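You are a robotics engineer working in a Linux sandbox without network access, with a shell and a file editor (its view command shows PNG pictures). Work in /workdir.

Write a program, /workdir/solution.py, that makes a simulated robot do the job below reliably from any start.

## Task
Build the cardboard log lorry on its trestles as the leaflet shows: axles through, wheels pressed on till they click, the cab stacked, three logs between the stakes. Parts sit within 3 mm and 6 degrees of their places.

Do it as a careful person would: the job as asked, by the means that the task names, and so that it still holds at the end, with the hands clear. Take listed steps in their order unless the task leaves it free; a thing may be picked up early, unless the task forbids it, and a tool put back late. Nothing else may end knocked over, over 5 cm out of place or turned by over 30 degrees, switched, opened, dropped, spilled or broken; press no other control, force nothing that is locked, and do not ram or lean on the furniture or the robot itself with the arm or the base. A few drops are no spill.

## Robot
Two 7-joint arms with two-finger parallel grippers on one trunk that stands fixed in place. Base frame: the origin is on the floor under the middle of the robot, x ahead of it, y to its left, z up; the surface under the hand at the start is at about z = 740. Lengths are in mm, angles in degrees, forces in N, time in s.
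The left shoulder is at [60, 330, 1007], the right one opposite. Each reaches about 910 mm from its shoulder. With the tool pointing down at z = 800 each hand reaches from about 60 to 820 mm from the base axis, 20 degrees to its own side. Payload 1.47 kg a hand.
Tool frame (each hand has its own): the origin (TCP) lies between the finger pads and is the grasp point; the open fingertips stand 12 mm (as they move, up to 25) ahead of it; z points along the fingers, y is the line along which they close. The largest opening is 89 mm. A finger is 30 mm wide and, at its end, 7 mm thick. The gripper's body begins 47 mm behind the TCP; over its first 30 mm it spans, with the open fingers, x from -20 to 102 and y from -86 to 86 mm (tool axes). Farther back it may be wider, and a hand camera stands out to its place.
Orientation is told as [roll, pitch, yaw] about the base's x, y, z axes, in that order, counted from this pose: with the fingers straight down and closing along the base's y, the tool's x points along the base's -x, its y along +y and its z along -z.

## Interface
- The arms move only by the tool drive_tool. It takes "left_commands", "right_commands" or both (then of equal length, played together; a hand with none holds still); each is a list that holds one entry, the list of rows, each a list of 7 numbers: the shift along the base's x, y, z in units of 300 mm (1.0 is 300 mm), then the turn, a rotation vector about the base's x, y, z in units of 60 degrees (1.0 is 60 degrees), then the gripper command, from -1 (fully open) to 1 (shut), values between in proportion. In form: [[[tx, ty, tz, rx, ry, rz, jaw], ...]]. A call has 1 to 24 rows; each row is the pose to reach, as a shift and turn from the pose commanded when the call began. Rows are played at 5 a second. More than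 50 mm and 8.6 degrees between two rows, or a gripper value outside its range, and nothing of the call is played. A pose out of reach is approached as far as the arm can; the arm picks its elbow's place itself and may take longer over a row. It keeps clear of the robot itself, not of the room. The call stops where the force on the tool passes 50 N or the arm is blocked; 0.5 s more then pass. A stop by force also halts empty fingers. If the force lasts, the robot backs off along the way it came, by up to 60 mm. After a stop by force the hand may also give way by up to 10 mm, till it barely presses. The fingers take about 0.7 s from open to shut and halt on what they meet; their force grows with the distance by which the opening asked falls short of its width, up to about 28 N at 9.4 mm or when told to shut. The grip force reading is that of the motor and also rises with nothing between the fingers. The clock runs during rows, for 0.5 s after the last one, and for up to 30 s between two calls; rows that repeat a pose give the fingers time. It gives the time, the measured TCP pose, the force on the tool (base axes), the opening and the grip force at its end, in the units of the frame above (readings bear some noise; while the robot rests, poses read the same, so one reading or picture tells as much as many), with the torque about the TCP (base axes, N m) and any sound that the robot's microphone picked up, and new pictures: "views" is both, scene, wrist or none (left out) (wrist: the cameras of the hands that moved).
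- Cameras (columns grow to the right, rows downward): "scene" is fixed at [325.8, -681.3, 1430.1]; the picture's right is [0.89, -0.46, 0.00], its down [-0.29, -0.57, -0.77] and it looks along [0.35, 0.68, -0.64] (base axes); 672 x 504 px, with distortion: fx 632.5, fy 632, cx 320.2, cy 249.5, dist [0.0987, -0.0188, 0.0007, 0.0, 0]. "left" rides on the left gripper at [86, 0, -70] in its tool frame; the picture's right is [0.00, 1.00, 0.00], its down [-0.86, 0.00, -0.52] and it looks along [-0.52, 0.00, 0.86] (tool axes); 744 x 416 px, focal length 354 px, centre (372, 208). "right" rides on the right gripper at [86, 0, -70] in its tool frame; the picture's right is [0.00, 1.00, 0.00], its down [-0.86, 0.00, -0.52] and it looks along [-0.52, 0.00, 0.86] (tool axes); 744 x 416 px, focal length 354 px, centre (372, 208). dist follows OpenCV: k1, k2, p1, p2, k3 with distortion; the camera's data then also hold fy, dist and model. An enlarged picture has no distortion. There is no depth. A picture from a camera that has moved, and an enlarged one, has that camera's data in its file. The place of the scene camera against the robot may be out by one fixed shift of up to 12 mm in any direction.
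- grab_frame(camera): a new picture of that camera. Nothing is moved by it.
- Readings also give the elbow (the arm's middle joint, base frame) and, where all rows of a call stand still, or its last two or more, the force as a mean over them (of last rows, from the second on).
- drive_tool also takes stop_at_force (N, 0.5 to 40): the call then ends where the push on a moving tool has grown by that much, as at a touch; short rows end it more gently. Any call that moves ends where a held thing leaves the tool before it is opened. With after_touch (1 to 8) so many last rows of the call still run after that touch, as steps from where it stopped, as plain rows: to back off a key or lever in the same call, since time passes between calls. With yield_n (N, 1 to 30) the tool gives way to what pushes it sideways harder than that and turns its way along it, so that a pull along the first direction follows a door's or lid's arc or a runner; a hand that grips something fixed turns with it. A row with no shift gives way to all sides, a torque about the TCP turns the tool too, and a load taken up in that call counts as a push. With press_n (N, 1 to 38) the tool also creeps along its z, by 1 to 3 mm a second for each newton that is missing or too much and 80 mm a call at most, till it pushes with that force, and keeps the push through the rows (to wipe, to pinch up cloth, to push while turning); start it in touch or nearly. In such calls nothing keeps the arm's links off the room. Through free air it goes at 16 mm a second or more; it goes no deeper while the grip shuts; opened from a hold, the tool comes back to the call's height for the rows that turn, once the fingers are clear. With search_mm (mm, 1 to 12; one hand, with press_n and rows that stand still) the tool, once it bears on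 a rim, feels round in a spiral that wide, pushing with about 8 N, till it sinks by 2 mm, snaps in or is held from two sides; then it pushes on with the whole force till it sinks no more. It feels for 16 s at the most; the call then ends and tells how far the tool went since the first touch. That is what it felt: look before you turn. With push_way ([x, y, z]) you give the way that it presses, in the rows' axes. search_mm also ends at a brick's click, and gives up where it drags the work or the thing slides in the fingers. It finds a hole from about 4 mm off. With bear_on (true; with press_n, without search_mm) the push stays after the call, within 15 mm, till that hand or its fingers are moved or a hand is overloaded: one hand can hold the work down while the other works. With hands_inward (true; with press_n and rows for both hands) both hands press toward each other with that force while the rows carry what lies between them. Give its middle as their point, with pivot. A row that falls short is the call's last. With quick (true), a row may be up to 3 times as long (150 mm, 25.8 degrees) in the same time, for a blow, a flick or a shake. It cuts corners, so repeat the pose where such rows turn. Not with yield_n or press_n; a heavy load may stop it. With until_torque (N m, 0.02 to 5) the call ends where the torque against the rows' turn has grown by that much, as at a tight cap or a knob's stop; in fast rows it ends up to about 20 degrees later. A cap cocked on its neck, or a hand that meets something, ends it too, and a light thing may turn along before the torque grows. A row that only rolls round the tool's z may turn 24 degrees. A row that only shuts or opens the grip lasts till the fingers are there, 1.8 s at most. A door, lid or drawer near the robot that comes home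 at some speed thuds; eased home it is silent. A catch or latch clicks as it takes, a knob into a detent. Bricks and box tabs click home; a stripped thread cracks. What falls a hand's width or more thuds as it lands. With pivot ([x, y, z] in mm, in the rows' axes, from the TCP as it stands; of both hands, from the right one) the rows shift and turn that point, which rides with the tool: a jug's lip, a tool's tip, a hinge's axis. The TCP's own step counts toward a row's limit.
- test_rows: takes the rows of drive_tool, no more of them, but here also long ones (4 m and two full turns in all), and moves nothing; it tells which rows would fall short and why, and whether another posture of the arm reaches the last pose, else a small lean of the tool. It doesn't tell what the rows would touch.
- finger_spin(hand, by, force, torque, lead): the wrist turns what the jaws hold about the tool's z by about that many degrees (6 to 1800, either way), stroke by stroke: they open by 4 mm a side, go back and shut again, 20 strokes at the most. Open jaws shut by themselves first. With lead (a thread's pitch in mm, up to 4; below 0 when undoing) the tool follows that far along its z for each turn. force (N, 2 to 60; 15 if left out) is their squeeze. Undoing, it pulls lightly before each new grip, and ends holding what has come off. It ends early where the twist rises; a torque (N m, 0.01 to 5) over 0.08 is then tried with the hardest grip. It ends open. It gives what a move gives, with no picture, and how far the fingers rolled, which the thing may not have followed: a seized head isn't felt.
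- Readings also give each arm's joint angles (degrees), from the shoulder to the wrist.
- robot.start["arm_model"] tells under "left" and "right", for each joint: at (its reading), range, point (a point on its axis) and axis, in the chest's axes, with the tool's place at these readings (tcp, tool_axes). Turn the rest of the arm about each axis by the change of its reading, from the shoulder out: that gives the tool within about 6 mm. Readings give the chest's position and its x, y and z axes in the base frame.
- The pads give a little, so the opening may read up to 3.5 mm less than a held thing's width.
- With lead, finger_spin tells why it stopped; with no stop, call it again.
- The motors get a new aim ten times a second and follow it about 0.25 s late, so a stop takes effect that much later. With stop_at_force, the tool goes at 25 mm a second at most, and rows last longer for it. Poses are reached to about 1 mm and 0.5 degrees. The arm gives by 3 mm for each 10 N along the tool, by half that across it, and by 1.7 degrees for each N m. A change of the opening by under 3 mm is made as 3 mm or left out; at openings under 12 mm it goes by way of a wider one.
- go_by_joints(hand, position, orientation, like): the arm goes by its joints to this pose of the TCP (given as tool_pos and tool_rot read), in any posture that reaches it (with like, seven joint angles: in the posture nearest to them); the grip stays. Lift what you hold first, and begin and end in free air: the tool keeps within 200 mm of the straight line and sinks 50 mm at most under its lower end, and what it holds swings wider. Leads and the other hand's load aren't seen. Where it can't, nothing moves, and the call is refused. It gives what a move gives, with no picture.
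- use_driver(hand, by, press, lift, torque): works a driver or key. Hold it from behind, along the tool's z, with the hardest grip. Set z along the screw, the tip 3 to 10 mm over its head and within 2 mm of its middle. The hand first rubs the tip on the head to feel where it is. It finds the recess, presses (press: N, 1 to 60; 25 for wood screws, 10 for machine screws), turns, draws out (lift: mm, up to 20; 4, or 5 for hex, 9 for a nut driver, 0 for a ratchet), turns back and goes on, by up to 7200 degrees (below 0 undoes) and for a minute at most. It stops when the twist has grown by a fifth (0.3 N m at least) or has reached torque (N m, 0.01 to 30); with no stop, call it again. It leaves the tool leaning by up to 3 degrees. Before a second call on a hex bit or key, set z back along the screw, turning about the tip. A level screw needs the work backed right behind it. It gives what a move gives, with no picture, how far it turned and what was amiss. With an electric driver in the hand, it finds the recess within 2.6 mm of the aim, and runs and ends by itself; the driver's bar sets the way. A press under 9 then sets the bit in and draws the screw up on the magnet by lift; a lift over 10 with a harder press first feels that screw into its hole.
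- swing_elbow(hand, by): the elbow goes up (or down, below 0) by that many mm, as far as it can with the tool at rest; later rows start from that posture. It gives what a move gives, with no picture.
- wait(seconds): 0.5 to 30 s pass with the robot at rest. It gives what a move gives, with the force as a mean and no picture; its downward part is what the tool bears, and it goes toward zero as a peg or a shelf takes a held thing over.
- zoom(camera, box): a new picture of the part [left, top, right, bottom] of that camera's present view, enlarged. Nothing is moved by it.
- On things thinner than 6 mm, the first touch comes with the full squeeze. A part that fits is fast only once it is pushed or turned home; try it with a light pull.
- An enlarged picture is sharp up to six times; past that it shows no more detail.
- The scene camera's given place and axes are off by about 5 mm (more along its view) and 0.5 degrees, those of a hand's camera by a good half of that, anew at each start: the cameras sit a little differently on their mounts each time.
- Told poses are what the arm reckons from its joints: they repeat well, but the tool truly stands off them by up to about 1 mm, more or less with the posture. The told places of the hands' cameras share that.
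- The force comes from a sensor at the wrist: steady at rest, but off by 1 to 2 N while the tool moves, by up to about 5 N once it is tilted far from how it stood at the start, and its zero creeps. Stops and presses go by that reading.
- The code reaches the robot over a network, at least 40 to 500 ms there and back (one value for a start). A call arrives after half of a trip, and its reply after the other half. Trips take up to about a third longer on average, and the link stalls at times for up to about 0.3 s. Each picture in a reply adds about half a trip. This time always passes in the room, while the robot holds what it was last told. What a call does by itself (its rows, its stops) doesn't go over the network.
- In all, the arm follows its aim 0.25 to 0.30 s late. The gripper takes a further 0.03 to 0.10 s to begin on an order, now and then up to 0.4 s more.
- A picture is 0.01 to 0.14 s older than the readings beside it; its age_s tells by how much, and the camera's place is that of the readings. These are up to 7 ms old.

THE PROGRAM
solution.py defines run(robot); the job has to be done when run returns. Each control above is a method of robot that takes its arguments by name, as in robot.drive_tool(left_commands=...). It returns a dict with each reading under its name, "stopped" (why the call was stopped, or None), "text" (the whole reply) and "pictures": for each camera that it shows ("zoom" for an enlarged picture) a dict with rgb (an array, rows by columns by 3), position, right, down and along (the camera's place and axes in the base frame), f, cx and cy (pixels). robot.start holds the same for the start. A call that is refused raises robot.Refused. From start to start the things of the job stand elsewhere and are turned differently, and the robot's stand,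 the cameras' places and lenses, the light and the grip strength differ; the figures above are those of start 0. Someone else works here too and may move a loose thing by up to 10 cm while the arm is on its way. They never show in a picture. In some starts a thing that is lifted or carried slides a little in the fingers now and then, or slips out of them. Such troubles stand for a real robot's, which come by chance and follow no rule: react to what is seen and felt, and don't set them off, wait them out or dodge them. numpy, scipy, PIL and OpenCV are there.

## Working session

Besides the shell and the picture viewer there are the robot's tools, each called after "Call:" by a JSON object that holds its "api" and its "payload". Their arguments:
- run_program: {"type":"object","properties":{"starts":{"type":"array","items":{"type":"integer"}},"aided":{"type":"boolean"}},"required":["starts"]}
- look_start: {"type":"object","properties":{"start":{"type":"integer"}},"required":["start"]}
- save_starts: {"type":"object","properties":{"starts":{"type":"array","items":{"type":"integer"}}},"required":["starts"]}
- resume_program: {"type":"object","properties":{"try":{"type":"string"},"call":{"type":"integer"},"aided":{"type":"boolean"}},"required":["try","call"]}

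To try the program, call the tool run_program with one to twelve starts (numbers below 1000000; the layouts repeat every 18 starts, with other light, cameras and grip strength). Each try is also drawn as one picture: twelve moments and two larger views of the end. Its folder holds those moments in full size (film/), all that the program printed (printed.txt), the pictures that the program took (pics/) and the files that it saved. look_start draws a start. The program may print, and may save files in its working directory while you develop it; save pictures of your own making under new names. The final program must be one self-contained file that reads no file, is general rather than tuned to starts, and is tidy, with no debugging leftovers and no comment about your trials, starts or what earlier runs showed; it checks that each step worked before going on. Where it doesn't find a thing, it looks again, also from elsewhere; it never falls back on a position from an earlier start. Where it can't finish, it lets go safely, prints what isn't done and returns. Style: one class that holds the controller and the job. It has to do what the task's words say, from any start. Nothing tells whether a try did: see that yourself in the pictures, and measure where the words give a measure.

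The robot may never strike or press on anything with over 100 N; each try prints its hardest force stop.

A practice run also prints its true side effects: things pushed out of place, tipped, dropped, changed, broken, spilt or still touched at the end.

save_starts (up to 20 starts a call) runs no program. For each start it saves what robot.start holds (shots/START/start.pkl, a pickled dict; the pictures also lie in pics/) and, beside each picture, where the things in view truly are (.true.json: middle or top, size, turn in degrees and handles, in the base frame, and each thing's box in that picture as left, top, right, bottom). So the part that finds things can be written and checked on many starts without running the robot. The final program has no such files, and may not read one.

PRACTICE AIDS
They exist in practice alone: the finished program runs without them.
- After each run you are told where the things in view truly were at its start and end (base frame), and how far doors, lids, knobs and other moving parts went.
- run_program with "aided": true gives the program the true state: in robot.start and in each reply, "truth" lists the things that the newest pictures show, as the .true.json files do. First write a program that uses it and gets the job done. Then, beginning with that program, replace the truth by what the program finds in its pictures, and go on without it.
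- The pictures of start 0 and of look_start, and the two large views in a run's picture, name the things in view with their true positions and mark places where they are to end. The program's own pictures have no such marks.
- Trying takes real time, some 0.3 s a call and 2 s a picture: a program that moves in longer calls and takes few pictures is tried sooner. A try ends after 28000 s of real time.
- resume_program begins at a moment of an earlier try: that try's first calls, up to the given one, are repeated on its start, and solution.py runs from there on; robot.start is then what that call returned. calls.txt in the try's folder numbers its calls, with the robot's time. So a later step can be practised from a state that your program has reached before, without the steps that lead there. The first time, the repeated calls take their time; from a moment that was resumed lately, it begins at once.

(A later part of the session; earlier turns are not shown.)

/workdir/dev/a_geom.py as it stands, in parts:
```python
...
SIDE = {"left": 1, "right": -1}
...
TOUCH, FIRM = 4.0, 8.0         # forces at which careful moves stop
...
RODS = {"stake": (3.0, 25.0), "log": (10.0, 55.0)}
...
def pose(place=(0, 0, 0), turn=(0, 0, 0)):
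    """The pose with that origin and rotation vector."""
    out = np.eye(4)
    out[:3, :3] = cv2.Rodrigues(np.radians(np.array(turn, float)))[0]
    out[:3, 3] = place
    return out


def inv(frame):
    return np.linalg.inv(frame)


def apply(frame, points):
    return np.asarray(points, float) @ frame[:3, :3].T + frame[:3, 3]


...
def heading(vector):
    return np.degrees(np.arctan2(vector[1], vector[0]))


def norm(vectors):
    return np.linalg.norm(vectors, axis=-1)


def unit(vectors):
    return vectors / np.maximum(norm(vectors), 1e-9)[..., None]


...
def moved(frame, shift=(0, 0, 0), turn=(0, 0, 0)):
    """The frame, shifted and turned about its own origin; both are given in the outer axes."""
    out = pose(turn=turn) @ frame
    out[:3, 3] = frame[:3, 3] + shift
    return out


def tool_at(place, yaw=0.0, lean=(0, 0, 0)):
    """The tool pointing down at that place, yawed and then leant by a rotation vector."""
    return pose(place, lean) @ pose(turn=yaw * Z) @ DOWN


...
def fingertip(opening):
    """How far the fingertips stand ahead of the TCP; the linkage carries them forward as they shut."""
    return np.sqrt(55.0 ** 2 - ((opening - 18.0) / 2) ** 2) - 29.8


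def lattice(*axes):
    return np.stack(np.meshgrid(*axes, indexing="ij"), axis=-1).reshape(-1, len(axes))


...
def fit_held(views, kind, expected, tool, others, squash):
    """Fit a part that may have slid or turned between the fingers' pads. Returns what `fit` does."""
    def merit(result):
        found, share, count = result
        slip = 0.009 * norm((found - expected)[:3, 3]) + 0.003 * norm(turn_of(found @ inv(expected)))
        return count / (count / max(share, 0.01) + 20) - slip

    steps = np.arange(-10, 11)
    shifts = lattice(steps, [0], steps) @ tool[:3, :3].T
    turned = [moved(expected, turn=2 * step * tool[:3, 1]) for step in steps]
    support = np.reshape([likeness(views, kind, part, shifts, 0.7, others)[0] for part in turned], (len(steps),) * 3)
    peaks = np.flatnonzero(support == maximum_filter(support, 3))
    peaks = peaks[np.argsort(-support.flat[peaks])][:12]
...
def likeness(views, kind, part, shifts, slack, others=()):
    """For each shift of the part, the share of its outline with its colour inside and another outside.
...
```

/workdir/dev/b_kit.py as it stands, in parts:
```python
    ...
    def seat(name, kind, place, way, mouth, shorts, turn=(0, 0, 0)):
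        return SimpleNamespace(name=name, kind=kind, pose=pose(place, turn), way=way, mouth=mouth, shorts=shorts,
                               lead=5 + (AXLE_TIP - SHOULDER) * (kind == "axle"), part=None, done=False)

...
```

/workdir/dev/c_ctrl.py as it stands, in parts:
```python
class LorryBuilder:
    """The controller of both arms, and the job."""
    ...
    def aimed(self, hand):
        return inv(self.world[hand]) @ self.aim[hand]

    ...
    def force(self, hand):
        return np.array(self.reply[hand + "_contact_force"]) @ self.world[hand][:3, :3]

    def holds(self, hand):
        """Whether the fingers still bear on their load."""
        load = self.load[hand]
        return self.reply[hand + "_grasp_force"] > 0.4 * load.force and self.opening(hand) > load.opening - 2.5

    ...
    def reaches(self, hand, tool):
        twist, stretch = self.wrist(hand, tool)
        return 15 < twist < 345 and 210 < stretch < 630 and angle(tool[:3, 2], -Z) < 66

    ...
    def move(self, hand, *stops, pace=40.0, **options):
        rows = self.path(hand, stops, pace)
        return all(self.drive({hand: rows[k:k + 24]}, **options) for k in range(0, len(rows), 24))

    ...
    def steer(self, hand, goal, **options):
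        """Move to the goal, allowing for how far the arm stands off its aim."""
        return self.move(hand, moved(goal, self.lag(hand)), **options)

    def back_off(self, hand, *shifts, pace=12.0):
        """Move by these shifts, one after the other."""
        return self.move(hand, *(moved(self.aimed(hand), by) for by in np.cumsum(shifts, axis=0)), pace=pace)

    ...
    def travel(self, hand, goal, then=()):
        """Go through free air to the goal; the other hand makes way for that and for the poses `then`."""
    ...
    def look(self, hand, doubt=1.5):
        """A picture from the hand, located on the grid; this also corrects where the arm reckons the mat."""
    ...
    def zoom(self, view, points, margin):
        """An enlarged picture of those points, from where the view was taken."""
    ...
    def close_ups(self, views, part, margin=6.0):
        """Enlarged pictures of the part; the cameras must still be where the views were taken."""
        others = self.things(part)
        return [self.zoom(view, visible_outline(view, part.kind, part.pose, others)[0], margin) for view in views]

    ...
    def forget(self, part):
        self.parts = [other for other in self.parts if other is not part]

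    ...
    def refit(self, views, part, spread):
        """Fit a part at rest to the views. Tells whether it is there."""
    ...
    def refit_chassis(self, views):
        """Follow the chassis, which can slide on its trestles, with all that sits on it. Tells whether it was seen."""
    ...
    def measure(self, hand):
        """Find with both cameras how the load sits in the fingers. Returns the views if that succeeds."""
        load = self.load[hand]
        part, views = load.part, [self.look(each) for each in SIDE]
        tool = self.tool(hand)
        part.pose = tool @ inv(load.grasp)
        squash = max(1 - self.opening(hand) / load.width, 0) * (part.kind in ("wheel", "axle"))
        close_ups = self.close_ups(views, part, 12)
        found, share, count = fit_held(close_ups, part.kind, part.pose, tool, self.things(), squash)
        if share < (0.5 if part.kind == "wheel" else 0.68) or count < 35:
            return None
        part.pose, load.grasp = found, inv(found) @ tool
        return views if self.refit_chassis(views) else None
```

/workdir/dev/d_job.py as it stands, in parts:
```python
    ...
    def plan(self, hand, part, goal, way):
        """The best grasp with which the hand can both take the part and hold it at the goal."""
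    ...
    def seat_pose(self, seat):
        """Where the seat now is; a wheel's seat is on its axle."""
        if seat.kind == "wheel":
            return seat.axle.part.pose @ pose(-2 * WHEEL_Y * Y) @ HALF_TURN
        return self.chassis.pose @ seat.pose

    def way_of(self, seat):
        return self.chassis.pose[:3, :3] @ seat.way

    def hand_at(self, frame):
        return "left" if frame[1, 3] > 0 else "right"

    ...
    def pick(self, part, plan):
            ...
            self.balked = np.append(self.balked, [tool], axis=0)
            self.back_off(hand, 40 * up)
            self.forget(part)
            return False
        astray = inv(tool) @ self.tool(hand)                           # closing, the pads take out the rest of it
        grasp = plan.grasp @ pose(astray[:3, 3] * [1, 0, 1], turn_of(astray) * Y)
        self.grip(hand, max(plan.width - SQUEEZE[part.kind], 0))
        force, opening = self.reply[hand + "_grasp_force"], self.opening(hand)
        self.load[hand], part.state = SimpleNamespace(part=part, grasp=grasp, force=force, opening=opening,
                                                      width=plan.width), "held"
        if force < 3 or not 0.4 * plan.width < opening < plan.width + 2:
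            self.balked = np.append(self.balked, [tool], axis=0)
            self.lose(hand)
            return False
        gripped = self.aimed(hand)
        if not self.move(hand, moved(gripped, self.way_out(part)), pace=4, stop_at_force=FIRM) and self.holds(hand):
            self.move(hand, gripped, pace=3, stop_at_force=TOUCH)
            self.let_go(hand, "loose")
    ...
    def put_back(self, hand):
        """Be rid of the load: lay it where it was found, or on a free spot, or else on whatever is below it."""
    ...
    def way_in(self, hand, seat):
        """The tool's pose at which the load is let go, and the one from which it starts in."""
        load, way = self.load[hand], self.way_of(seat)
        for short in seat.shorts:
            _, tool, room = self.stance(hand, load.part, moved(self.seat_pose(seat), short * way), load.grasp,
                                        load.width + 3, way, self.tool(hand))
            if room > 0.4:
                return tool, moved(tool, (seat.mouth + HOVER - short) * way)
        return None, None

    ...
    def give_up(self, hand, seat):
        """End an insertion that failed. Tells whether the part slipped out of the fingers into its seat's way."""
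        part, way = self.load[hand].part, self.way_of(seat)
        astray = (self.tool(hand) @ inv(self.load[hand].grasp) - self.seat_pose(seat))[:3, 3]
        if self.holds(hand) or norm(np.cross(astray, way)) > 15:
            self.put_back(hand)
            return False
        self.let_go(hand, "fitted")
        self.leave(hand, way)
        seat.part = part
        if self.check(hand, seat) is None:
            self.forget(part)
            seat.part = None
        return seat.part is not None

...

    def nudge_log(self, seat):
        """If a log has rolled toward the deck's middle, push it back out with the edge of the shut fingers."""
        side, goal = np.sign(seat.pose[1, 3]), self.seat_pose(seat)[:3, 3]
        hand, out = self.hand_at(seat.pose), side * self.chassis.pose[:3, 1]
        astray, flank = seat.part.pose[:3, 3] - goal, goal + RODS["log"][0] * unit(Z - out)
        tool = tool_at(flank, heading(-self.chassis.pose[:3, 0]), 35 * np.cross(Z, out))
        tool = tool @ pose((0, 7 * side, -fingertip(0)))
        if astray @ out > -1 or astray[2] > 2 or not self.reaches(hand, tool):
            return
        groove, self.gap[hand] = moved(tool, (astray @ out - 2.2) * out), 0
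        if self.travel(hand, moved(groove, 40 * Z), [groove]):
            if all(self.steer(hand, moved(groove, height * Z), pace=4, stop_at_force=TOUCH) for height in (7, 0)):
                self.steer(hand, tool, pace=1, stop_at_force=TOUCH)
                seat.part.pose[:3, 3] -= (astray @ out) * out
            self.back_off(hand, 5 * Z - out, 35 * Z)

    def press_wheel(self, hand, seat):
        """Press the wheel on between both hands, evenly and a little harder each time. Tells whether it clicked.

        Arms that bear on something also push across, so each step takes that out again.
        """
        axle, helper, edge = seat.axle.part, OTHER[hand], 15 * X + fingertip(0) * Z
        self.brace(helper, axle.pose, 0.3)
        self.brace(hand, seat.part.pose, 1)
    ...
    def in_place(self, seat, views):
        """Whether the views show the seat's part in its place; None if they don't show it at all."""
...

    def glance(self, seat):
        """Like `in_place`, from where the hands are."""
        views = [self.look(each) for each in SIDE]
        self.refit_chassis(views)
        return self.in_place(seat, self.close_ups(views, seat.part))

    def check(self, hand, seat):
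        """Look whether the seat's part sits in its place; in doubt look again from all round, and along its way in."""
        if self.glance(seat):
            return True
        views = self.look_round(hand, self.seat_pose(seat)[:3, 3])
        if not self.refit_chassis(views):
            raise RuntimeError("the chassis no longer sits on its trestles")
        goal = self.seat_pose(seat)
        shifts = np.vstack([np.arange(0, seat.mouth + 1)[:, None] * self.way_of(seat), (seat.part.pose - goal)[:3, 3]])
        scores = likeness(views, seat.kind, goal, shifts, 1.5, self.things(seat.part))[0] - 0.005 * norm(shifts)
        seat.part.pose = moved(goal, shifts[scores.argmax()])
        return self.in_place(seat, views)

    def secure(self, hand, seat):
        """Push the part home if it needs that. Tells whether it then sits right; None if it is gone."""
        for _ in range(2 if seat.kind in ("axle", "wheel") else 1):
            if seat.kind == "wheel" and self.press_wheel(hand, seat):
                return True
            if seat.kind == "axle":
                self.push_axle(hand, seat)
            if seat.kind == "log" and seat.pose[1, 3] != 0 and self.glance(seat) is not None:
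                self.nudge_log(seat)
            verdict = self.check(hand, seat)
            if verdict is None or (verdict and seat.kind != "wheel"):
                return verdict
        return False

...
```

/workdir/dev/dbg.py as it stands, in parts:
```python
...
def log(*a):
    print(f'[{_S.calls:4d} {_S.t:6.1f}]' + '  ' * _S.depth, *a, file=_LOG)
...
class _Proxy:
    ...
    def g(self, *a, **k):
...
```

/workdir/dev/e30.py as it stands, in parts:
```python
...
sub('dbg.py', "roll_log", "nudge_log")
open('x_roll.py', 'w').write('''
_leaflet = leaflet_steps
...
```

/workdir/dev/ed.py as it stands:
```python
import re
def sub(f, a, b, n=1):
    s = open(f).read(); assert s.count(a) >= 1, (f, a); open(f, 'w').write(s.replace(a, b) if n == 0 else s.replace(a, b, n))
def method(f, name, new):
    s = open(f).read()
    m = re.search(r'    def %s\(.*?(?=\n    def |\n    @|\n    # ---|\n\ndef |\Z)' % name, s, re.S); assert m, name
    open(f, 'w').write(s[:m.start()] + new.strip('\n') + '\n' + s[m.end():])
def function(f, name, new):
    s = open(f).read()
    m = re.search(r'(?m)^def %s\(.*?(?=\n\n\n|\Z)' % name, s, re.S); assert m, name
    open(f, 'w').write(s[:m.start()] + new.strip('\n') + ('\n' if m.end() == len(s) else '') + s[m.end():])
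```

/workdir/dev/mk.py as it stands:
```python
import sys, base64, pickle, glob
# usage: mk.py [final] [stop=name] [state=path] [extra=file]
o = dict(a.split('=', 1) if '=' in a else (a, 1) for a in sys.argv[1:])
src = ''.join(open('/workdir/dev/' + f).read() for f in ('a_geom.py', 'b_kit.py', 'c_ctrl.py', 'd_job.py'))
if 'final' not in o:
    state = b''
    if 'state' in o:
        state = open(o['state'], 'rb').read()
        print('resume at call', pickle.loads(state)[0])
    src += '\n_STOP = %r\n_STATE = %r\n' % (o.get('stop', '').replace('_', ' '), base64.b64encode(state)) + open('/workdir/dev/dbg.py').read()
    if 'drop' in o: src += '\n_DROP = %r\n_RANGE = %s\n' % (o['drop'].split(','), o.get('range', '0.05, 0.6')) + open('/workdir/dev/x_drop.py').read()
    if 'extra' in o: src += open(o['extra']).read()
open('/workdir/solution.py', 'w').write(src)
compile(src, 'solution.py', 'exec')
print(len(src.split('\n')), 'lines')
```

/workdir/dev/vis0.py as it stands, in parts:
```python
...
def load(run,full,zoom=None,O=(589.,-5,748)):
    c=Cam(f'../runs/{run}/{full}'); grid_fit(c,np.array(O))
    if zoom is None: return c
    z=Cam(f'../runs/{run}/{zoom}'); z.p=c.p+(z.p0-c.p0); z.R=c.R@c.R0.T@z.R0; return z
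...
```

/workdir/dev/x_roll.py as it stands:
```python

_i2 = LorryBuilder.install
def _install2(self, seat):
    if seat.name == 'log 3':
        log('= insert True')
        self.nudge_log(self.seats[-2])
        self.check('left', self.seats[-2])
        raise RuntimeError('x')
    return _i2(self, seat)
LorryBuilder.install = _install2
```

View /workdir/dev/m.jpg

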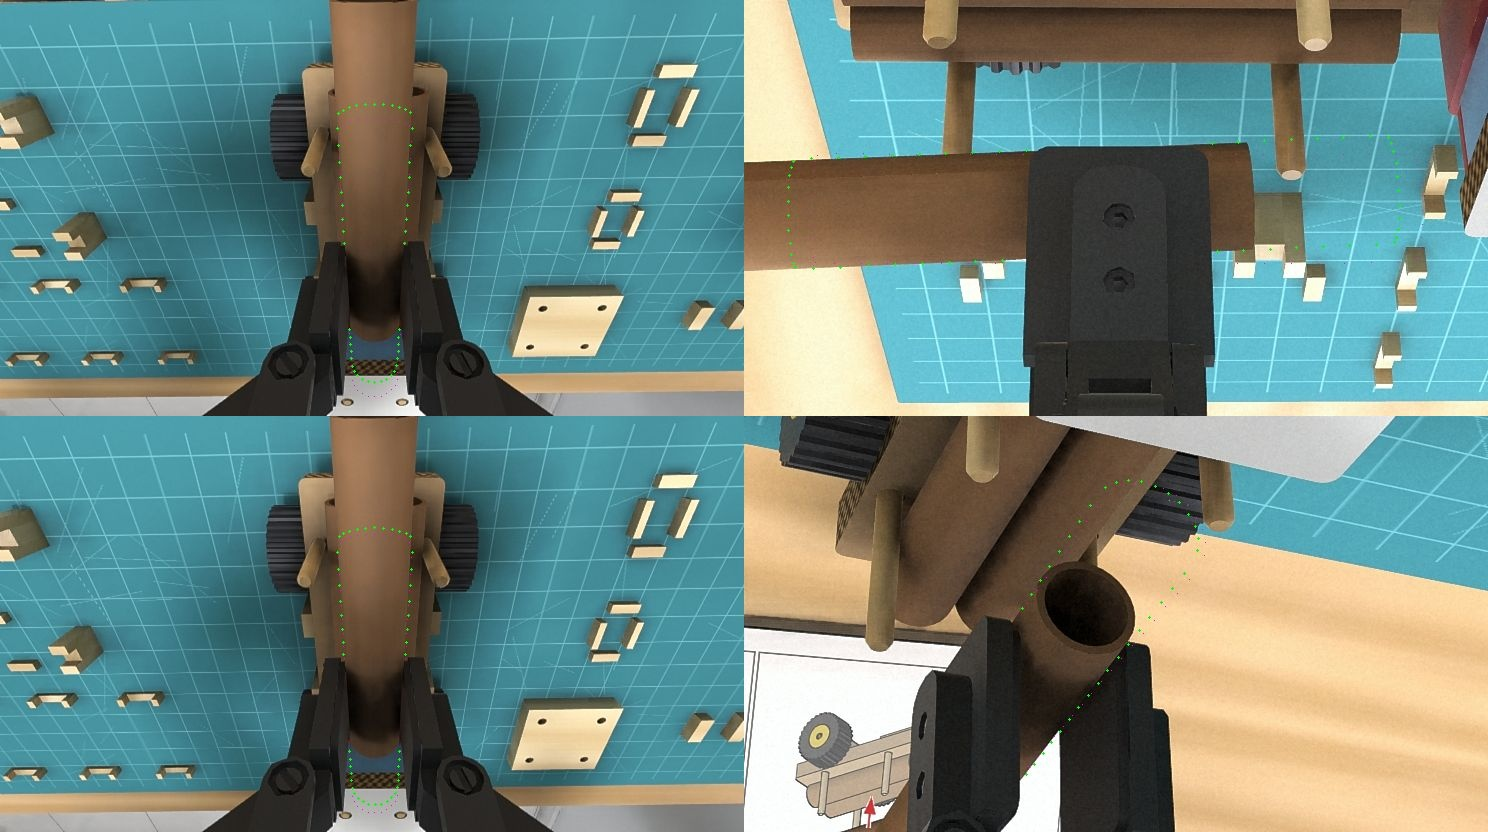

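```bash
cd /workdir/dev && awk '/INSTALL log 3/{f=1} /END cpu/{f=0} f' ../runs/039_start61/log.txt | grep -a "fit#[0-9]* log\|find\|forget\|pick log" | sed 's/  */ /g' | cut -c1-150; for k in "59 stake_4 317,327" "62 window 202,212" "67 wheel 90,101" "67 roof 241,256"; do set -- $k; echo "== $1 $2"; awk -F'[][ ]+' -v a=${3%,*} -v b=${3#*,} '$2>=a && $2<=b' ../runs/039_start$1/log.txt | grep -a ">R\|held\|= insert\|lose" | sed 's/  */ /g; s/ j [-0-9]* [-0-9]* [-0-9]* [-0-9]*//; s/^\[ *\([0-9]*\) [ 0-9.]*\]/\1/; s/err \[[^]]*\]//' | cut -c1-140 | tail -8; done
```

```text
[ 427 716.0] pick log[-72.1 300. 13. ] plan(left 0.4 w20 room 9.2 pick y180 l0 put y179 l0)
[ 430 722.3] fit#74 log at [-72.21 300.02 12.92] d [-0.13 -0. -0.05] r [-0. -0.09 -0.01] q 1.00 n 66
[ 472 816.6] pick log[-71.9 300.5 12.8] plan(left 1.2 w20 room 9.1 pick y-180 l0 put y179 l0)
[ 475 820.6] fit#79 log at [-70.06 300.15 12.72] d [ 1.87 -0.38 -0.11] r [ 0. -0.09 0.1 ] q 0.56 n 37
[ 515 907.5] pick log[-72.1 300.1 13.1] plan(left 1.2 w20 room 9.4 pick y180 l0 put y179 l0)
[ 518 911.6] fit#84 log at [-69.49 299.91 12.96] d [ 2.57 -0.19 -0.17] r [-0. -0.08 0.08] q 0.61 n 40
[ 558 998.7] forget log[-71.6 299.7 15. ]
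[ 558 998.7] find log 2.0s [([-43.5, 299.6, 12.7], 90.2, 2.7)]
[ 558 998.7] pick log[-43.5 299.6 12.7] plan(left 24.6 w20 room 1.4 pick y-180 l3 put y179 l0)
[ 561 1005.2] fit#89 log at [-43.43 299.73 12.59] d [ 0.07 0.18 -0.08] r [-0. 0.05 -0.03] q 0.94 n 48
[ 585 1042.2] fit#95 log at [61.96 -1.67 72.28] d [-0.91 -1.01 0.51] r [0. 0.09 0.08] q 0.85 n 93
== 59 stake_4
322 >R5 [-101. -175.66 59.7 ] y-130 l20  F [-0.7 0.2 -0.1] w 14.7 g 0.0 4.0 
323 >R1 [-100.9 -175.56 60.1 ] y-130 l20  F [-0.6 0.2 -0.1] w 6.1 g 26.7 
324 >R5 [-100.9 -175.55 78.3 ] y-130 l20  F [-0.3 0.3 -0.4] w 6.1 g 26.5 8.0 
325 >R10 [ -43.77 -132.65 136.6 ] y-127 l20  F [-0.5 0.2 -0.4] w 0.0 g 22.8 stopped in row 5 (right hand): the held thing left the tool; the
325 = insert False cpu 0.3
325 lose right
326 >R1 [ -43.67 -132.75 136.6 ] y-127 l20  F [-0.5 0.1 -0.2] w 14.1 g 0.1 
327 >R4 [ -43.88 -132.64 181.7 ] y-127 l20  F [-0.3 0.1 -0.4] w 14.1 g 0.0 
== 62 window
207 >R5 [-141.74 -273.8 32.88] y-98 l0  F [ 0.2 -0.3 0.2] w 48.5 g 0.1 4.0 
208 >R1 [-141.74 -273.7 32.78] y-98 l0  F [ 0.2 -0.1 0.4] w 40.0 g 17.9 
209 >R5 [-141.5 -274.26 50.78] y-98 l0  F [ 0. -0.1 0.2] w 40.0 g 17.8 8.0 
210 >R12 [-104.65 -185.85 160.62] y-95 l0  F [-0.1 0.2 0.2] w 34.8 g 0.0 stopped in row 6 (right hand): the held thing left the tool; the co
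210 = insert False cpu 0.2
210 lose right
211 >R1 [-104.85 -185.85 160.62] y-95 l0  F [0.1 0. 0.2] w 42.9 g 0.1 
212 >R4 [-105.15 -186.06 206.02] y-95 l0  F [ 0.2 0.1 -0. ] w 42.9 g 0.1 
== 67 wheel
96 >R5 [ 18.74 -177.5 34.38] y-90 l45  F [ 0.39 0.1 -1.6 ] w 52.8 g 0.0 4.0 
97 >R1 [ 18.94 -177.7 34.48] y-90 l45  F [ 0.49 0.1 -1.7 ] w 43.3 g 27.4 
98 >R5 [ 18.74 -177.71 52.59] y-90 l45  F [ 0.89 0.19 -1.61] w 43.3 g 27.0 8.0 
99 >R6 [-38.51 -86.02 76.58] y-90 l45  F [ 0.79 -0.01 -1.8 ] w 36.0 g 0.0 stopped in row 6 (right hand): the held thing left the tool; the c
99 = insert False cpu 0.1
99 lose right
100 >R1 [-38.52 -86.52 76.38] y-90 l45  F [ 0.59 -0.1 -1.5 ] w 47.2 g 0.0 
101 >R4 [-39.16 -86.54 121.58] y-90 l45  F [ 0.49 0.3 -1.9 ] w 47.2 g 0.1 
== 67 roof
245 >R1 [ -68.8 -270.38 57.8 ] y-90 l0  F [-0.2 0.2 0.1] w 52.8 g 0.1 
246 >R5 [ -69.58 -269.66 34.5 ] y-90 l0  F [ 0.3 -0. -0.2] w 52.8 g 0.2 4.0 
247 >R1 [ -69.58 -269.66 34.7 ] y-90 l0  F [ 0.2 0.1 -0.4] w 44.0 g 16.8 
248 >R5 [ -69.5 -270.07 53.5 ] y-90 l0  F [ 0.2 -0. -0.2] w 44.0 g 16.6 8.0 
249 >R11 [-27.29 0.95 134.33] y-90 l0  F [0. 0.1 0. ] w 37.7 g 0.0 stopped in row 11 (right hand): the held thing left the tool; the command
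249 = insert False cpu 0.2
250 >R1 [-27.09 0.44 134.33] y-90 l0  F [ 0.3 0.1 -0.1] w 46.8 g 0.1 
251 >R5 [-27.41 0.93 176.33] y-90 l0  F [ 0.1 0.2 -0.6] w 46.8 g 0.0 
```

```bash
cd /workdir/dev && cat > e32.py <<'EOF'
from ed import *
method('d_job.py', 'nudge_log', '''
    def nudge_log(self, seat):
        """While a log lies too near the deck's middle, push it toward its stakes with the edge of the shut fingers."""
        part, side, hand = seat.part, np.sign(seat.pose[1, 3]), self.hand_at(seat.pose)
        for beyond in (1.4, 2.4):
            views = [self.look(each) for each in SIDE]
            self.refit_chassis(views)
            goal, out = self.seat_pose(seat), side * self.chassis.pose[:3, 1]
            part.pose = moved(goal, -out)
            seen = self.refit(self.close_ups(views, part), part, (2, 2, 0.15, 1, 0.2, 1))
            short = (goal - part.pose)[:3, 3] @ out
            flank = goal[:3, 3] + RODS["log"][0] * unit(Z - out)
            tool = tool_at(flank, heading(-self.chassis.pose[:3, 0]), 35 * np.cross(Z, out))
            tool = tool @ pose((0, 7 * side, -fingertip(0)))
            if not seen or short < 1.1 or not self.reaches(hand, tool):
                return
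            groove, self.gap[hand] = moved(tool, -(short + 2) * out), 0
            if not self.travel(hand, moved(groove, 40 * Z), [groove]):
                return
            if all(self.steer(hand, moved(groove, height * Z), pace=4, stop_at_force=TOUCH) for height in (7, -0.5)):
                self.move(hand, moved(self.aimed(hand), (short + 2 + beyond) * out), pace=1, stop_at_force=TOUCH)
            self.back_off(hand, 5 * Z - out, 35 * Z)
''')
s = open('d_job.py').read()
a = s.index('    def glance(self, seat):'); b = s.index('    def check(self, hand, seat):')
open('d_job.py', 'w').write(s[:a] + s[b:])
sub('d_job.py', '''        if self.glance(seat):
            return True
''', '''        views = [self.look(each) for each in SIDE]
        self.refit_chassis(views)
        if self.in_place(seat, self.close_ups(views, seat.part)):
            return True
''')
sub('d_job.py', ''' and seat.pose[1, 3] != 0 and self.glance(seat) is not None:''', ''' and seat.pose[1, 3] != 0:''')

sub('a_geom.py', '''        return count / (count / max(share, 0.01) + 20) - slip

    steps = np.arange(-10, 11)
    shifts = lattice(steps, [0], steps) @ tool[:3, :3].T
    turned = [moved(expected, turn=2 * step * tool[:3, 1]) for step in steps]
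    support = np.reshape([likeness(views, kind, part, shifts, 0.7, others)[0] for part in turned], (len(steps),) * 3)
''', '''        return count / (count / max(share, 0.01) + 20) - min(slip, 0.18)

    steps = np.arange(-10, 11)
    along = np.arange(-45, 46) if kind == "log" else steps
    shifts = lattice(along, [0], steps) @ tool[:3, :3].T
    turned = [moved(expected, turn=2 * step * tool[:3, 1]) for step in steps]
    support = np.array([likeness(views, kind, part, shifts, 0.7, others)[0].reshape(len(along), -1) for part in turned])
''')
sub('d_job.py', '''        self.load[hand], part.state = SimpleNamespace(part=part, grasp=grasp, force=force, opening=opening,
                                                      width=plan.width), "held"''', '''        self.load[hand], part.state = SimpleNamespace(part=part, grasp=grasp, force=force, opening=opening,
                                                      width=plan.width, sighted=False), "held"''')
sub('c_ctrl.py', '''        part.pose, load.grasp = found, inv(found) @ tool
''', '''        part.pose, load.grasp, load.sighted = found, inv(found) @ tool, True
''')
sub('d_job.py', '''        part, way = self.load[hand].part, self.way_of(seat)
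        astray = (self.tool(hand) @ inv(self.load[hand].grasp) - self.seat_pose(seat))[:3, 3]
        if self.holds(hand) or norm(np.cross(astray, way)) > 15:
            self.put_back(hand)
''', '''        load, way = self.load[hand], self.way_of(seat)
        part, astray = load.part, (self.tool(hand) @ inv(load.grasp) - self.seat_pose(seat))[:3, 3]
        if self.holds(hand) or norm(np.cross(astray, way)) > 15:
            self.put_back(hand)
            if not load.sighted:                                       # it may have slid far in the fingers
                self.forget(part)
''')
open('x_roll.py', 'w').write('''
_i2 = LorryBuilder.install
def _install2(self, seat):
    if seat.name == 'log 3':
        log('= insert True')
        self.secure('left', self.seats[-2])
    return _i2(self, seat)
LorryBuilder.install = _install2
''')
EOF
python e32.py && cat > t_hl.py <<'EOF'
import pickle, glob, sys, time
exec(open('a_geom.py').read())
np.set_printoptions(precision=2, suppress=True)
n = 0; worst = 0
for f in sorted(glob.glob('../runs/039_*/held*.pkl')):
    vs, kind, expected, tool, others, squash, out = pickle.load(open(f, 'rb'))
    if kind != 'log': continue
    for v in vs: v.rgb = v.rgb.astype(np.float32); v.colours = None
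    t = time.time(); r = fit_held(vs, kind, expected, tool, others, squash)
    d = norm((r[0] - out[0])[:3, 3]); n += 1
    if d > 0.3 or r[1] < 0.75: print(f[8:], (r[0] - expected)[:3, 3], 'q %.2f n %d was %.2f' % (r[1], r[2], out[1]), '%.1fs' % (time.time() - t))
print(n)
EOF
python t_hl.py; python mk.py state=../runs/039_start65/state_log_3.pkl extra=x_roll.py
```

```text
039_start61/held068.pkl [-0.22  0.16  0.27] q 0.87 n 60 was 0.91 0.4s
039_start61/held075.pkl [30.55 -0.2  -0.3 ] q 0.82 n 60 was 0.43 0.4s
039_start61/held076.pkl [30.66 -0.17 -0.2 ] q 0.89 n 62 was 0.43 0.4s
039_start61/held077.pkl [31.08 -0.2  -0.08] q 0.81 n 51 was 0.36 0.4s
039_start61/held078.pkl [30.84 -0.22 -0.37] q 0.81 n 51 was 0.41 0.4s
039_start61/held080.pkl [28.83 -0.39  0.03] q 0.92 n 79 was 0.47 0.5s
039_start61/held081.pkl [28.91 -0.35  0.14] q 0.92 n 78 was 0.37 0.5s
039_start61/held082.pkl [29.   -0.25  0.4 ] q 0.86 n 65 was 0.48 0.5s
039_start61/held083.pkl [28.95 -0.24  0.06] q 0.88 n 67 was 0.45 0.5s
039_start61/held085.pkl [27.49 -0.35 -1.03] q 0.91 n 77 was 0.51 0.5s
039_start61/held086.pkl [27.58 -0.31 -0.99] q 0.92 n 79 was 0.47 0.5s
039_start61/held087.pkl [27.62 -0.23 -1.24] q 0.85 n 64 was 0.38 0.5s
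039_start61/held088.pkl [27.62 -0.24 -1.14] q 0.85 n 64 was 0.48 0.5s
039_start64/held079.pkl [0.03 0.16 0.37] q 0.87 n 59 was 0.91 0.4s
039_start64/held086.pkl [-0.34  0.1  -1.42] q 0.84 n 87 was 0.91 0.5s
039_start68/held076.pkl [0.08 0.04 0.43] q 0.85 n 82 was 0.93 0.5s
84
resume at call 413
1928 lines
```

```bash
cd /workdir/dev && cat > t_hl2.py <<'EOF'
import pickle, glob, sys, time
new = {}; old = {}
exec(open('a_geom.py').read(), new); exec(open('bak28/a_geom.py').read(), old)
import numpy as np
np.set_printoptions(precision=2, suppress=True)
n = 0
for f in sorted(glob.glob('../runs/039_*/held*.pkl') + glob.glob('../runs/029_*/held*.pkl')):
    vs, kind, expected, tool, others, squash, out = pickle.load(open(f, 'rb'))
    if kind != 'log' and len(sys.argv) < 2: continue
    for v in vs: v.rgb = v.rgb.astype(np.float32); v.colours = None
    a, b = (m['fit_held'](vs, kind, expected, tool, others, squash) for m in (old, new)); n += 1
    if np.linalg.norm((a[0] - b[0])[:3, 3]) > 0.2 and a[1] > 0.6: print(f[8:], kind, *[f"{(r[0] - expected)[:3, 3]} q {r[1]:.2f} n {r[2]}" for r in (out, a, b)])
print(n)
EOF
python t_hl2.py
```

```text
150
```

Call:
{"api": "resume_program", "payload": {"try": "039_start65", "call": 413}}

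```text
start 65: the program ran to its end; ended at 700 s after 47 calls; force stops 0; side effects: none; picture: runs/040_start65/film.png
truly, at the start (base frame, mm): wheel axle middle [559.0, 197.0, 770.0], turned -93.0 degrees; wheel axle middle [634.0, 197.0, 770.0], turned -93.0 degrees; bonnet middle [637.0, -238.0, 759.0], turned -52.0 degrees; window block middle [539.0, -275.0, 758.0], turned -90.0 degrees; cab roof middle [469.0, -275.0, 760.0], turned -90.0 degrees; stake middle [487.0, -130.0, 773.0], turned -90.0 degrees; stake middle [487.0, -174.0, 773.0], turned -90.0 degrees; stake middle [443.0, -130.0, 773.0], turned -90.0 degrees; stake middle [443.0, -174.0, 773.0], turned -90.0 degrees; log middle [467.0, 295.0, 761.0], turned -90.0 degrees; log middle [467.0, 230.0, 761.0], turned -90.0 degrees; log middle [467.0, 165.0, 761.0], turned -90.0 degrees; wheel middle [559.0, -164.0, 770.0], turned 134.0 degrees; wheel middle [634.0, -164.0, 770.0], turned 134.0 degrees; lorry chassis middle [564.0, -5.0, 803.0], turned -90.0 degrees; lorry board middle [539.0, -5.0, 763.0], turned -90.0 degrees
truly, at the end (base frame, mm): wheel axle middle [626.0, -6.0, 771.0], turned 0.0 degrees; wheel axle middle [502.0, -5.0, 771.0], turned 0.0 degrees; bonnet middle [500.0, -5.0, 804.0], turned -91.0 degrees; window block middle [512.0, -5.0, 825.0], turned -90.0 degrees; cab roof middle [512.0, -5.0, 839.0], turned -90.0 degrees; stake middle [568.0, 19.0, 807.0], turned -81.0 degrees; stake middle [568.0, -30.0, 807.0], turned -75.0 degrees; stake middle [636.0, 19.0, 807.0], turned -92.0 degrees; stake middle [636.0, -31.0, 807.0], turned -83.0 degrees; log middle [603.0, -6.0, 818.0], turned -90.0 degrees; log middle [603.0, 6.0, 803.0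], turned -90.0 degrees; log middle [603.0, -17.0, 802.0], turned -90.0 degrees; wheel middle [502.0, -45.0, 771.0], turned 180.0 degrees; wheel middle [626.0, -46.0, 771.0], turned 180.0 degrees; lorry chassis middle [564.0, -5.0, 803.0], turned -90.0 degrees; lorry board middle [539.0, -5.0, 763.0], turned -90.0 degrees
The lorry is built.
```

```bash
cd /workdir/dev && cat > nl.sh <<'EOF'
#!/bin/bash
awk '/nudge_log log 2/{f=1} /INSTALL log 3/{f=0} f' /workdir/runs/$1*/log.txt | grep -av ">R\|chassis\|check" | sed 's/  */ /g; s/ j [-0-9 ]*//; s/ y-*1[78][09] l[0-9]*//; s/ w 0.0 g.*//; s/^\[[ 0-9.]*\]//; s/ r \[[^]]*\]//' | cut -c1-130
EOF
./nl.sh 040
```

```text
 nudge_log log 2
 fit#2 log at [62.99 7.18 54.72] d [-0.23 -1.6 0.08] q 0.84 n 59
 >L1 [ 63.22 6.25 125.66] err [ 0.03 -0.15 -0.09] F [-0.4 1.3 0. ]
 >L9 [63.44 7.01 93.16] err [0.27 0.46 0.32] F [-0.3 0.9 0.5]
 >L2 [63.04 6.12 86.56] err [0.12 0.19 1.63] F [-0.8 0.9 2.5]
 >L7 [63.36 12.22 86.07] err [0.4 0.28 1.13] F [-0.8 1. 2.5]
 >L4 [ 62.44 11.36 125.27] err [-0.52 0.42 0.33] F [-0.2 1.1 -0.1]
 fit#4 log at [63.26 10.85 54.86] d [0. 2.1 0.21] q 0.97 n 87
 fit#6 log at [63.23 10.94 54.79] d [-0.04 0.09 -0.07] q 0.91 n 82
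 offset log [1.18 0.06 0.14] 1.19 mm 0.1 deg
```

```bash
cd /workdir/dev && python mk.py state=../runs/039_start69/state_log_3.pkl extra=x_roll.py
```

```text
resume at call 411
1928 lines
```

Call:
{"api": "resume_program", "payload": {"try": "039_start69", "call": 411}}

```text
start 69: the program ran to its end; ended at 661 s after 50 calls; force stops 0; side effects: none; picture: runs/041_start69/film.png
truly, at the start (base frame, mm): wheel axle middle [659.0, 247.0, 770.0], turned -90.0 degrees; wheel axle middle [734.0, 247.0, 770.0], turned -90.0 degrees; bonnet middle [707.0, -223.0, 759.0], turned 142.0 degrees; window block middle [482.0, -27.0, 756.0], turned -14.0 degrees; cab roof middle [569.0, -225.0, 760.0], turned -90.0 degrees; stake middle [587.0, -80.0, 773.0], turned -90.0 degrees; stake middle [587.0, -124.0, 773.0], turned -90.0 degrees; stake middle [543.0, -80.0, 773.0], turned -90.0 degrees; stake middle [543.0, -124.0, 773.0], turned -90.0 degrees; log middle [567.0, 345.0, 761.0], turned -90.0 degrees; log middle [567.0, 280.0, 761.0], turned -90.0 degrees; log middle [567.0, 215.0, 761.0], turned -90.0 degrees; wheel middle [659.0, -114.0, 770.0], turned 71.0 degrees; wheel middle [734.0, -114.0, 770.0], turned 71.0 degrees; lorry chassis middle [664.0, 45.0, 803.0], turned -90.0 degrees; lorry board middle [639.0, 45.0, 763.0], turned -90.0 degrees
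truly, at the end (base frame, mm): wheel axle middle [726.0, 45.0, 771.0], turned 0.0 degrees; wheel axle middle [602.0, 44.0, 771.0], turned -180.0 degrees; bonnet middle [600.0, 44.0, 804.0], turned -90.0 degrees; window block middle [612.0, 45.0, 825.0], turned -90.0 degrees; cab roof middle [612.0, 44.0, 839.0], turned -90.0 degrees; stake middle [668.0, 69.0, 807.0], turned -74.0 degrees; stake middle [668.0, 19.0, 807.0], turned -59.0 degrees; stake middle [736.0, 70.0, 807.0], turned -120.0 degrees; stake middle [736.0, 20.0, 807.0], turned -83.0 degrees; log middle [702.0, 45.0, 818.0], turned -90.0 degrees; log middle [701.0, 56.0, 803.0], turned -90.0 degrees; log middle [702.0, 33.0, 802.0], turned -90.0 degrees; wheel middle [726.0, 5.0, 771.0], turned -180.0 degrees; lorry chassis middle [664.0, 45.0, 803.0], turned -90.0 degrees; lorry board middle [639.0, 45.0, 763.0], turned -90.0 degrees
The lorry is built.
```

```bash
cd /workdir/dev && ./nl.sh 041; python mk.py state=../runs/039_start68/state_log_3.pkl extra=x_roll.py
```

```text
 nudge_log log 2
 fit#2 log at [63.3 7.15 54.85] d [ 0.36 -2.17 0.01] q 0.90 n 55
 >L12 [ 63.14 7.27 125.53] err [ 0.19 0.9 -0.43] F [-0.91 2. 0.5 ]
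 >L9 [62.73 5.15 92.53] err [-0.03 -0.33 -0.87] F [-0.71 1.9 0.5 ]
 >L2 [63.04 6.84 86.43] err [0.06 0.15 0.1 ] F [-1.01 2.2 0.8 ]
 >L7 [62.81 13.04 86.22] err [-0.14 -0.22 -0.1 ] F [-0.91 1.8 0.6 ]
 >L4 [ 62.62 12.27 125.82] err [-0.34 0. -0.5 ] F [-0.81 1.9 0.7 ]
 fit#4 log at [62.71 7.35 54.81] d [-0.16 -1.79 -0.03] q 0.82 n 41
 >L1 [ 62.41 6.59 125.99] err [-0.46 0.02 0.02] F [-0.81 1.8 0.6 ]
 >L9 [63.06 6.69 92.38] err [-0.28 0.14 -0.56] F [-0.91 2.1 0.6 ]
 >L2 [63.25 6.49 86.28] err [0.1 0.06 0.26] F [-0.61 2. 0.6 ]
 >L8 [62.93 13.59 86.38] err [-0.21 -0.04 0.36] F [-0.5 1.6 1.3]
 >L4 [ 62.69 13.2 125.08] err [-0.45 0.56 -0.94] F [-0.71 1.9 0.5 ]
 fit#6 log at [62.43 7.66 54.63] d [-0.26 0.27 -0.17] q 0.88 n 42
 offset log [-2.52 0.42 -0.2 ] 2.56 mm 0.2 deg
resume at call 416
1928 lines
```

```bash
cd /workdir/dev && cat > x_roll2.py <<'EOF'

def _see(self, hand, seat, tag):
    v = self.look(hand)
    z = self.zoom(v, apply(self.seat_pose(seat), [(-32, -50, 0), (15, -50, 0), (0, -5, 14), (0, -55, 0)]), 4)
    cv2.imwrite('roll_%s.jpg' % tag, z.rgb.clip(0, 255).astype(np.uint8)[..., ::-1])
    log('SEE', tag, self.tool(hand)[:3, 3], self.force(hand))
def _install2(self, seat):
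    if seat.name != 'log 3': return
    seat, hand, side = self.seats[-2], 'left', 1
    log('nudge_log log 2')
    goal, out = self.seat_pose(seat), side * self.chassis.pose[:3, 1]
    flank = goal[:3, 3] + RODS["log"][0] * unit(Z - out)
    tool = tool_at(flank, heading(-self.chassis.pose[:3, 0]), 35 * np.cross(Z, out)) @ pose((0, 7 * side, -fingertip(0)))
    groove, self.gap[hand] = moved(tool, -4.8 * out), 0
    self.travel(hand, moved(groove, 40 * Z), [groove])
    for h in (7, -0.5): self.steer(hand, moved(groove, h * Z), pace=4, stop_at_force=TOUCH)
    _see(self, hand, seat, 'a')
    for k in 'bc':
        self.move(hand, moved(self.aimed(hand), 3.2 * out), pace=1)
        _see(self, hand, seat, k)
    self.back_off(hand, 6 * Z - out, pace=2)
    _see(self, hand, seat, 'd')
    self.back_off(hand, 35 * Z)
    raise RuntimeError('x')
LorryBuilder.install = _install2
EOF
python mk.py state=../runs/039_start69/state_log_3.pkl extra=x_roll2.py
```

```text
resume at call 411
1945 lines
```

Call:
{"api": "resume_program", "payload": {"try": "039_start69", "call": 411}}

```text
start 69: the program ran to its end; ended at 614 s after 18 calls; force stops 0; side effects: none; picture: runs/042_start69/film.png
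truly, at the start (base frame, mm): wheel axle middle [659.0, 247.0, 770.0], turned -90.0 degrees; wheel axle middle [734.0, 247.0, 770.0], turned -90.0 degrees; bonnet middle [707.0, -223.0, 759.0], turned 142.0 degrees; window block middle [482.0, -27.0, 756.0], turned -14.0 degrees; cab roof middle [569.0, -225.0, 760.0], turned -90.0 degrees; stake middle [587.0, -80.0, 773.0], turned -90.0 degrees; stake middle [587.0, -124.0, 773.0], turned -90.0 degrees; stake middle [543.0, -80.0, 773.0], turned -90.0 degrees; stake middle [543.0, -124.0, 773.0], turned -90.0 degrees; log middle [567.0, 345.0, 761.0], turned -90.0 degrees; log middle [567.0, 280.0, 761.0], turned -90.0 degrees; log middle [567.0, 215.0, 761.0], turned -90.0 degrees; wheel middle [659.0, -114.0, 770.0], turned 71.0 degrees; wheel middle [734.0, -114.0, 770.0], turned 71.0 degrees; lorry chassis middle [664.0, 45.0, 803.0], turned -90.0 degrees; lorry board middle [639.0, 45.0, 763.0], turned -90.0 degrees
truly, at the end (base frame, mm): wheel axle middle [726.0, 45.0, 771.0], turned 0.0 degrees; wheel axle middle [602.0, 44.0, 771.0], turned -180.0 degrees; stake middle [668.0, 68.0, 807.0], turned -74.0 degrees; stake middle [668.0, 19.0, 807.0], turned -59.0 degrees; stake middle [736.0, 69.0, 807.0], turned -120.0 degrees; stake middle [736.0, 20.0, 807.0], turned -83.0 degrees; log middle [567.0, 345.0, 761.0], turned -90.0 degrees; log middle [701.0, 53.0, 803.0], turned -90.0 degrees; log middle [702.0, 33.0, 803.0], turned -90.0 degrees; wheel middle [726.0, 5.0, 771.0], turned -180.0 degrees; lorry chassis middle [664.0, 45.0, 803.0], turned -90.0 degrees; lorry board middle [639.0, 45.0, 763.0], turned -90.0 degrees
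Stopped: x
Not done: log 3
```

```bash
cd /workdir/dev && ./nl.sh 042 | head -14; python - <<'EOF'
import cv2, numpy as np
ims=[cv2.imread(f'/workdir/runs/042_start69/roll_{k}.jpg') for k in 'abcd']
cv2.imwrite('/workdir/dev/m.jpg', np.vstack([np.hstack(ims[:2]),np.hstack(ims[2:])]))
EOF
```

```text
 nudge_log log 2
 >L12 [ 62.84 5.91 125.51] err [-0.1 -0.66 -0.27] F [-0.61 2.1 0.4 ]
 >L9 [63.02 7.18 92.61] err [-0.03 -0.05 -0.44] F [-0.81 2. 0.7 ]
 >L2 [63.54 6.07 85.61] err [ 0.57 -0.54 -0.11] F [-0.6 1.8 0.4]
 SEE a [63.03 5.93 85.32] [-0.61 1.8 0.4 ]
 >L4 [62.22 8.63 85.12] err [-0.23 -1.04 -0.31] F [-0.61 1.8 0.9 ]
 SEE b [62.39 8.58 85.11] [-0.61 1.8 0.9 ]
 >L4 [62.37 12.58 85.61] err [-0.24 -0.24 0.19] F [-0.41 1.6 1.1 ]
 SEE c [62.31 12.49 85.48] [-0.4 1.6 1.1]
 >L4 [62.31 11.59 91.38] err [-0.24 -0.14 0.09] F [-0.8 1.9 0.5]
 SEE d [62.42 11.78 91.57] [-0.81 1.9 0.5 ]
 >L3 [ 62.43 12.17 126.27] err [-0.23 0.26 -0.21] F [-0.71 1.5 0.2 ]
 park left
 >L15 [-90.7 309.27 199.25] y80 l0 err [-0.7 -0.73 -0.75] F [-0.5 0.1 0.4]
```

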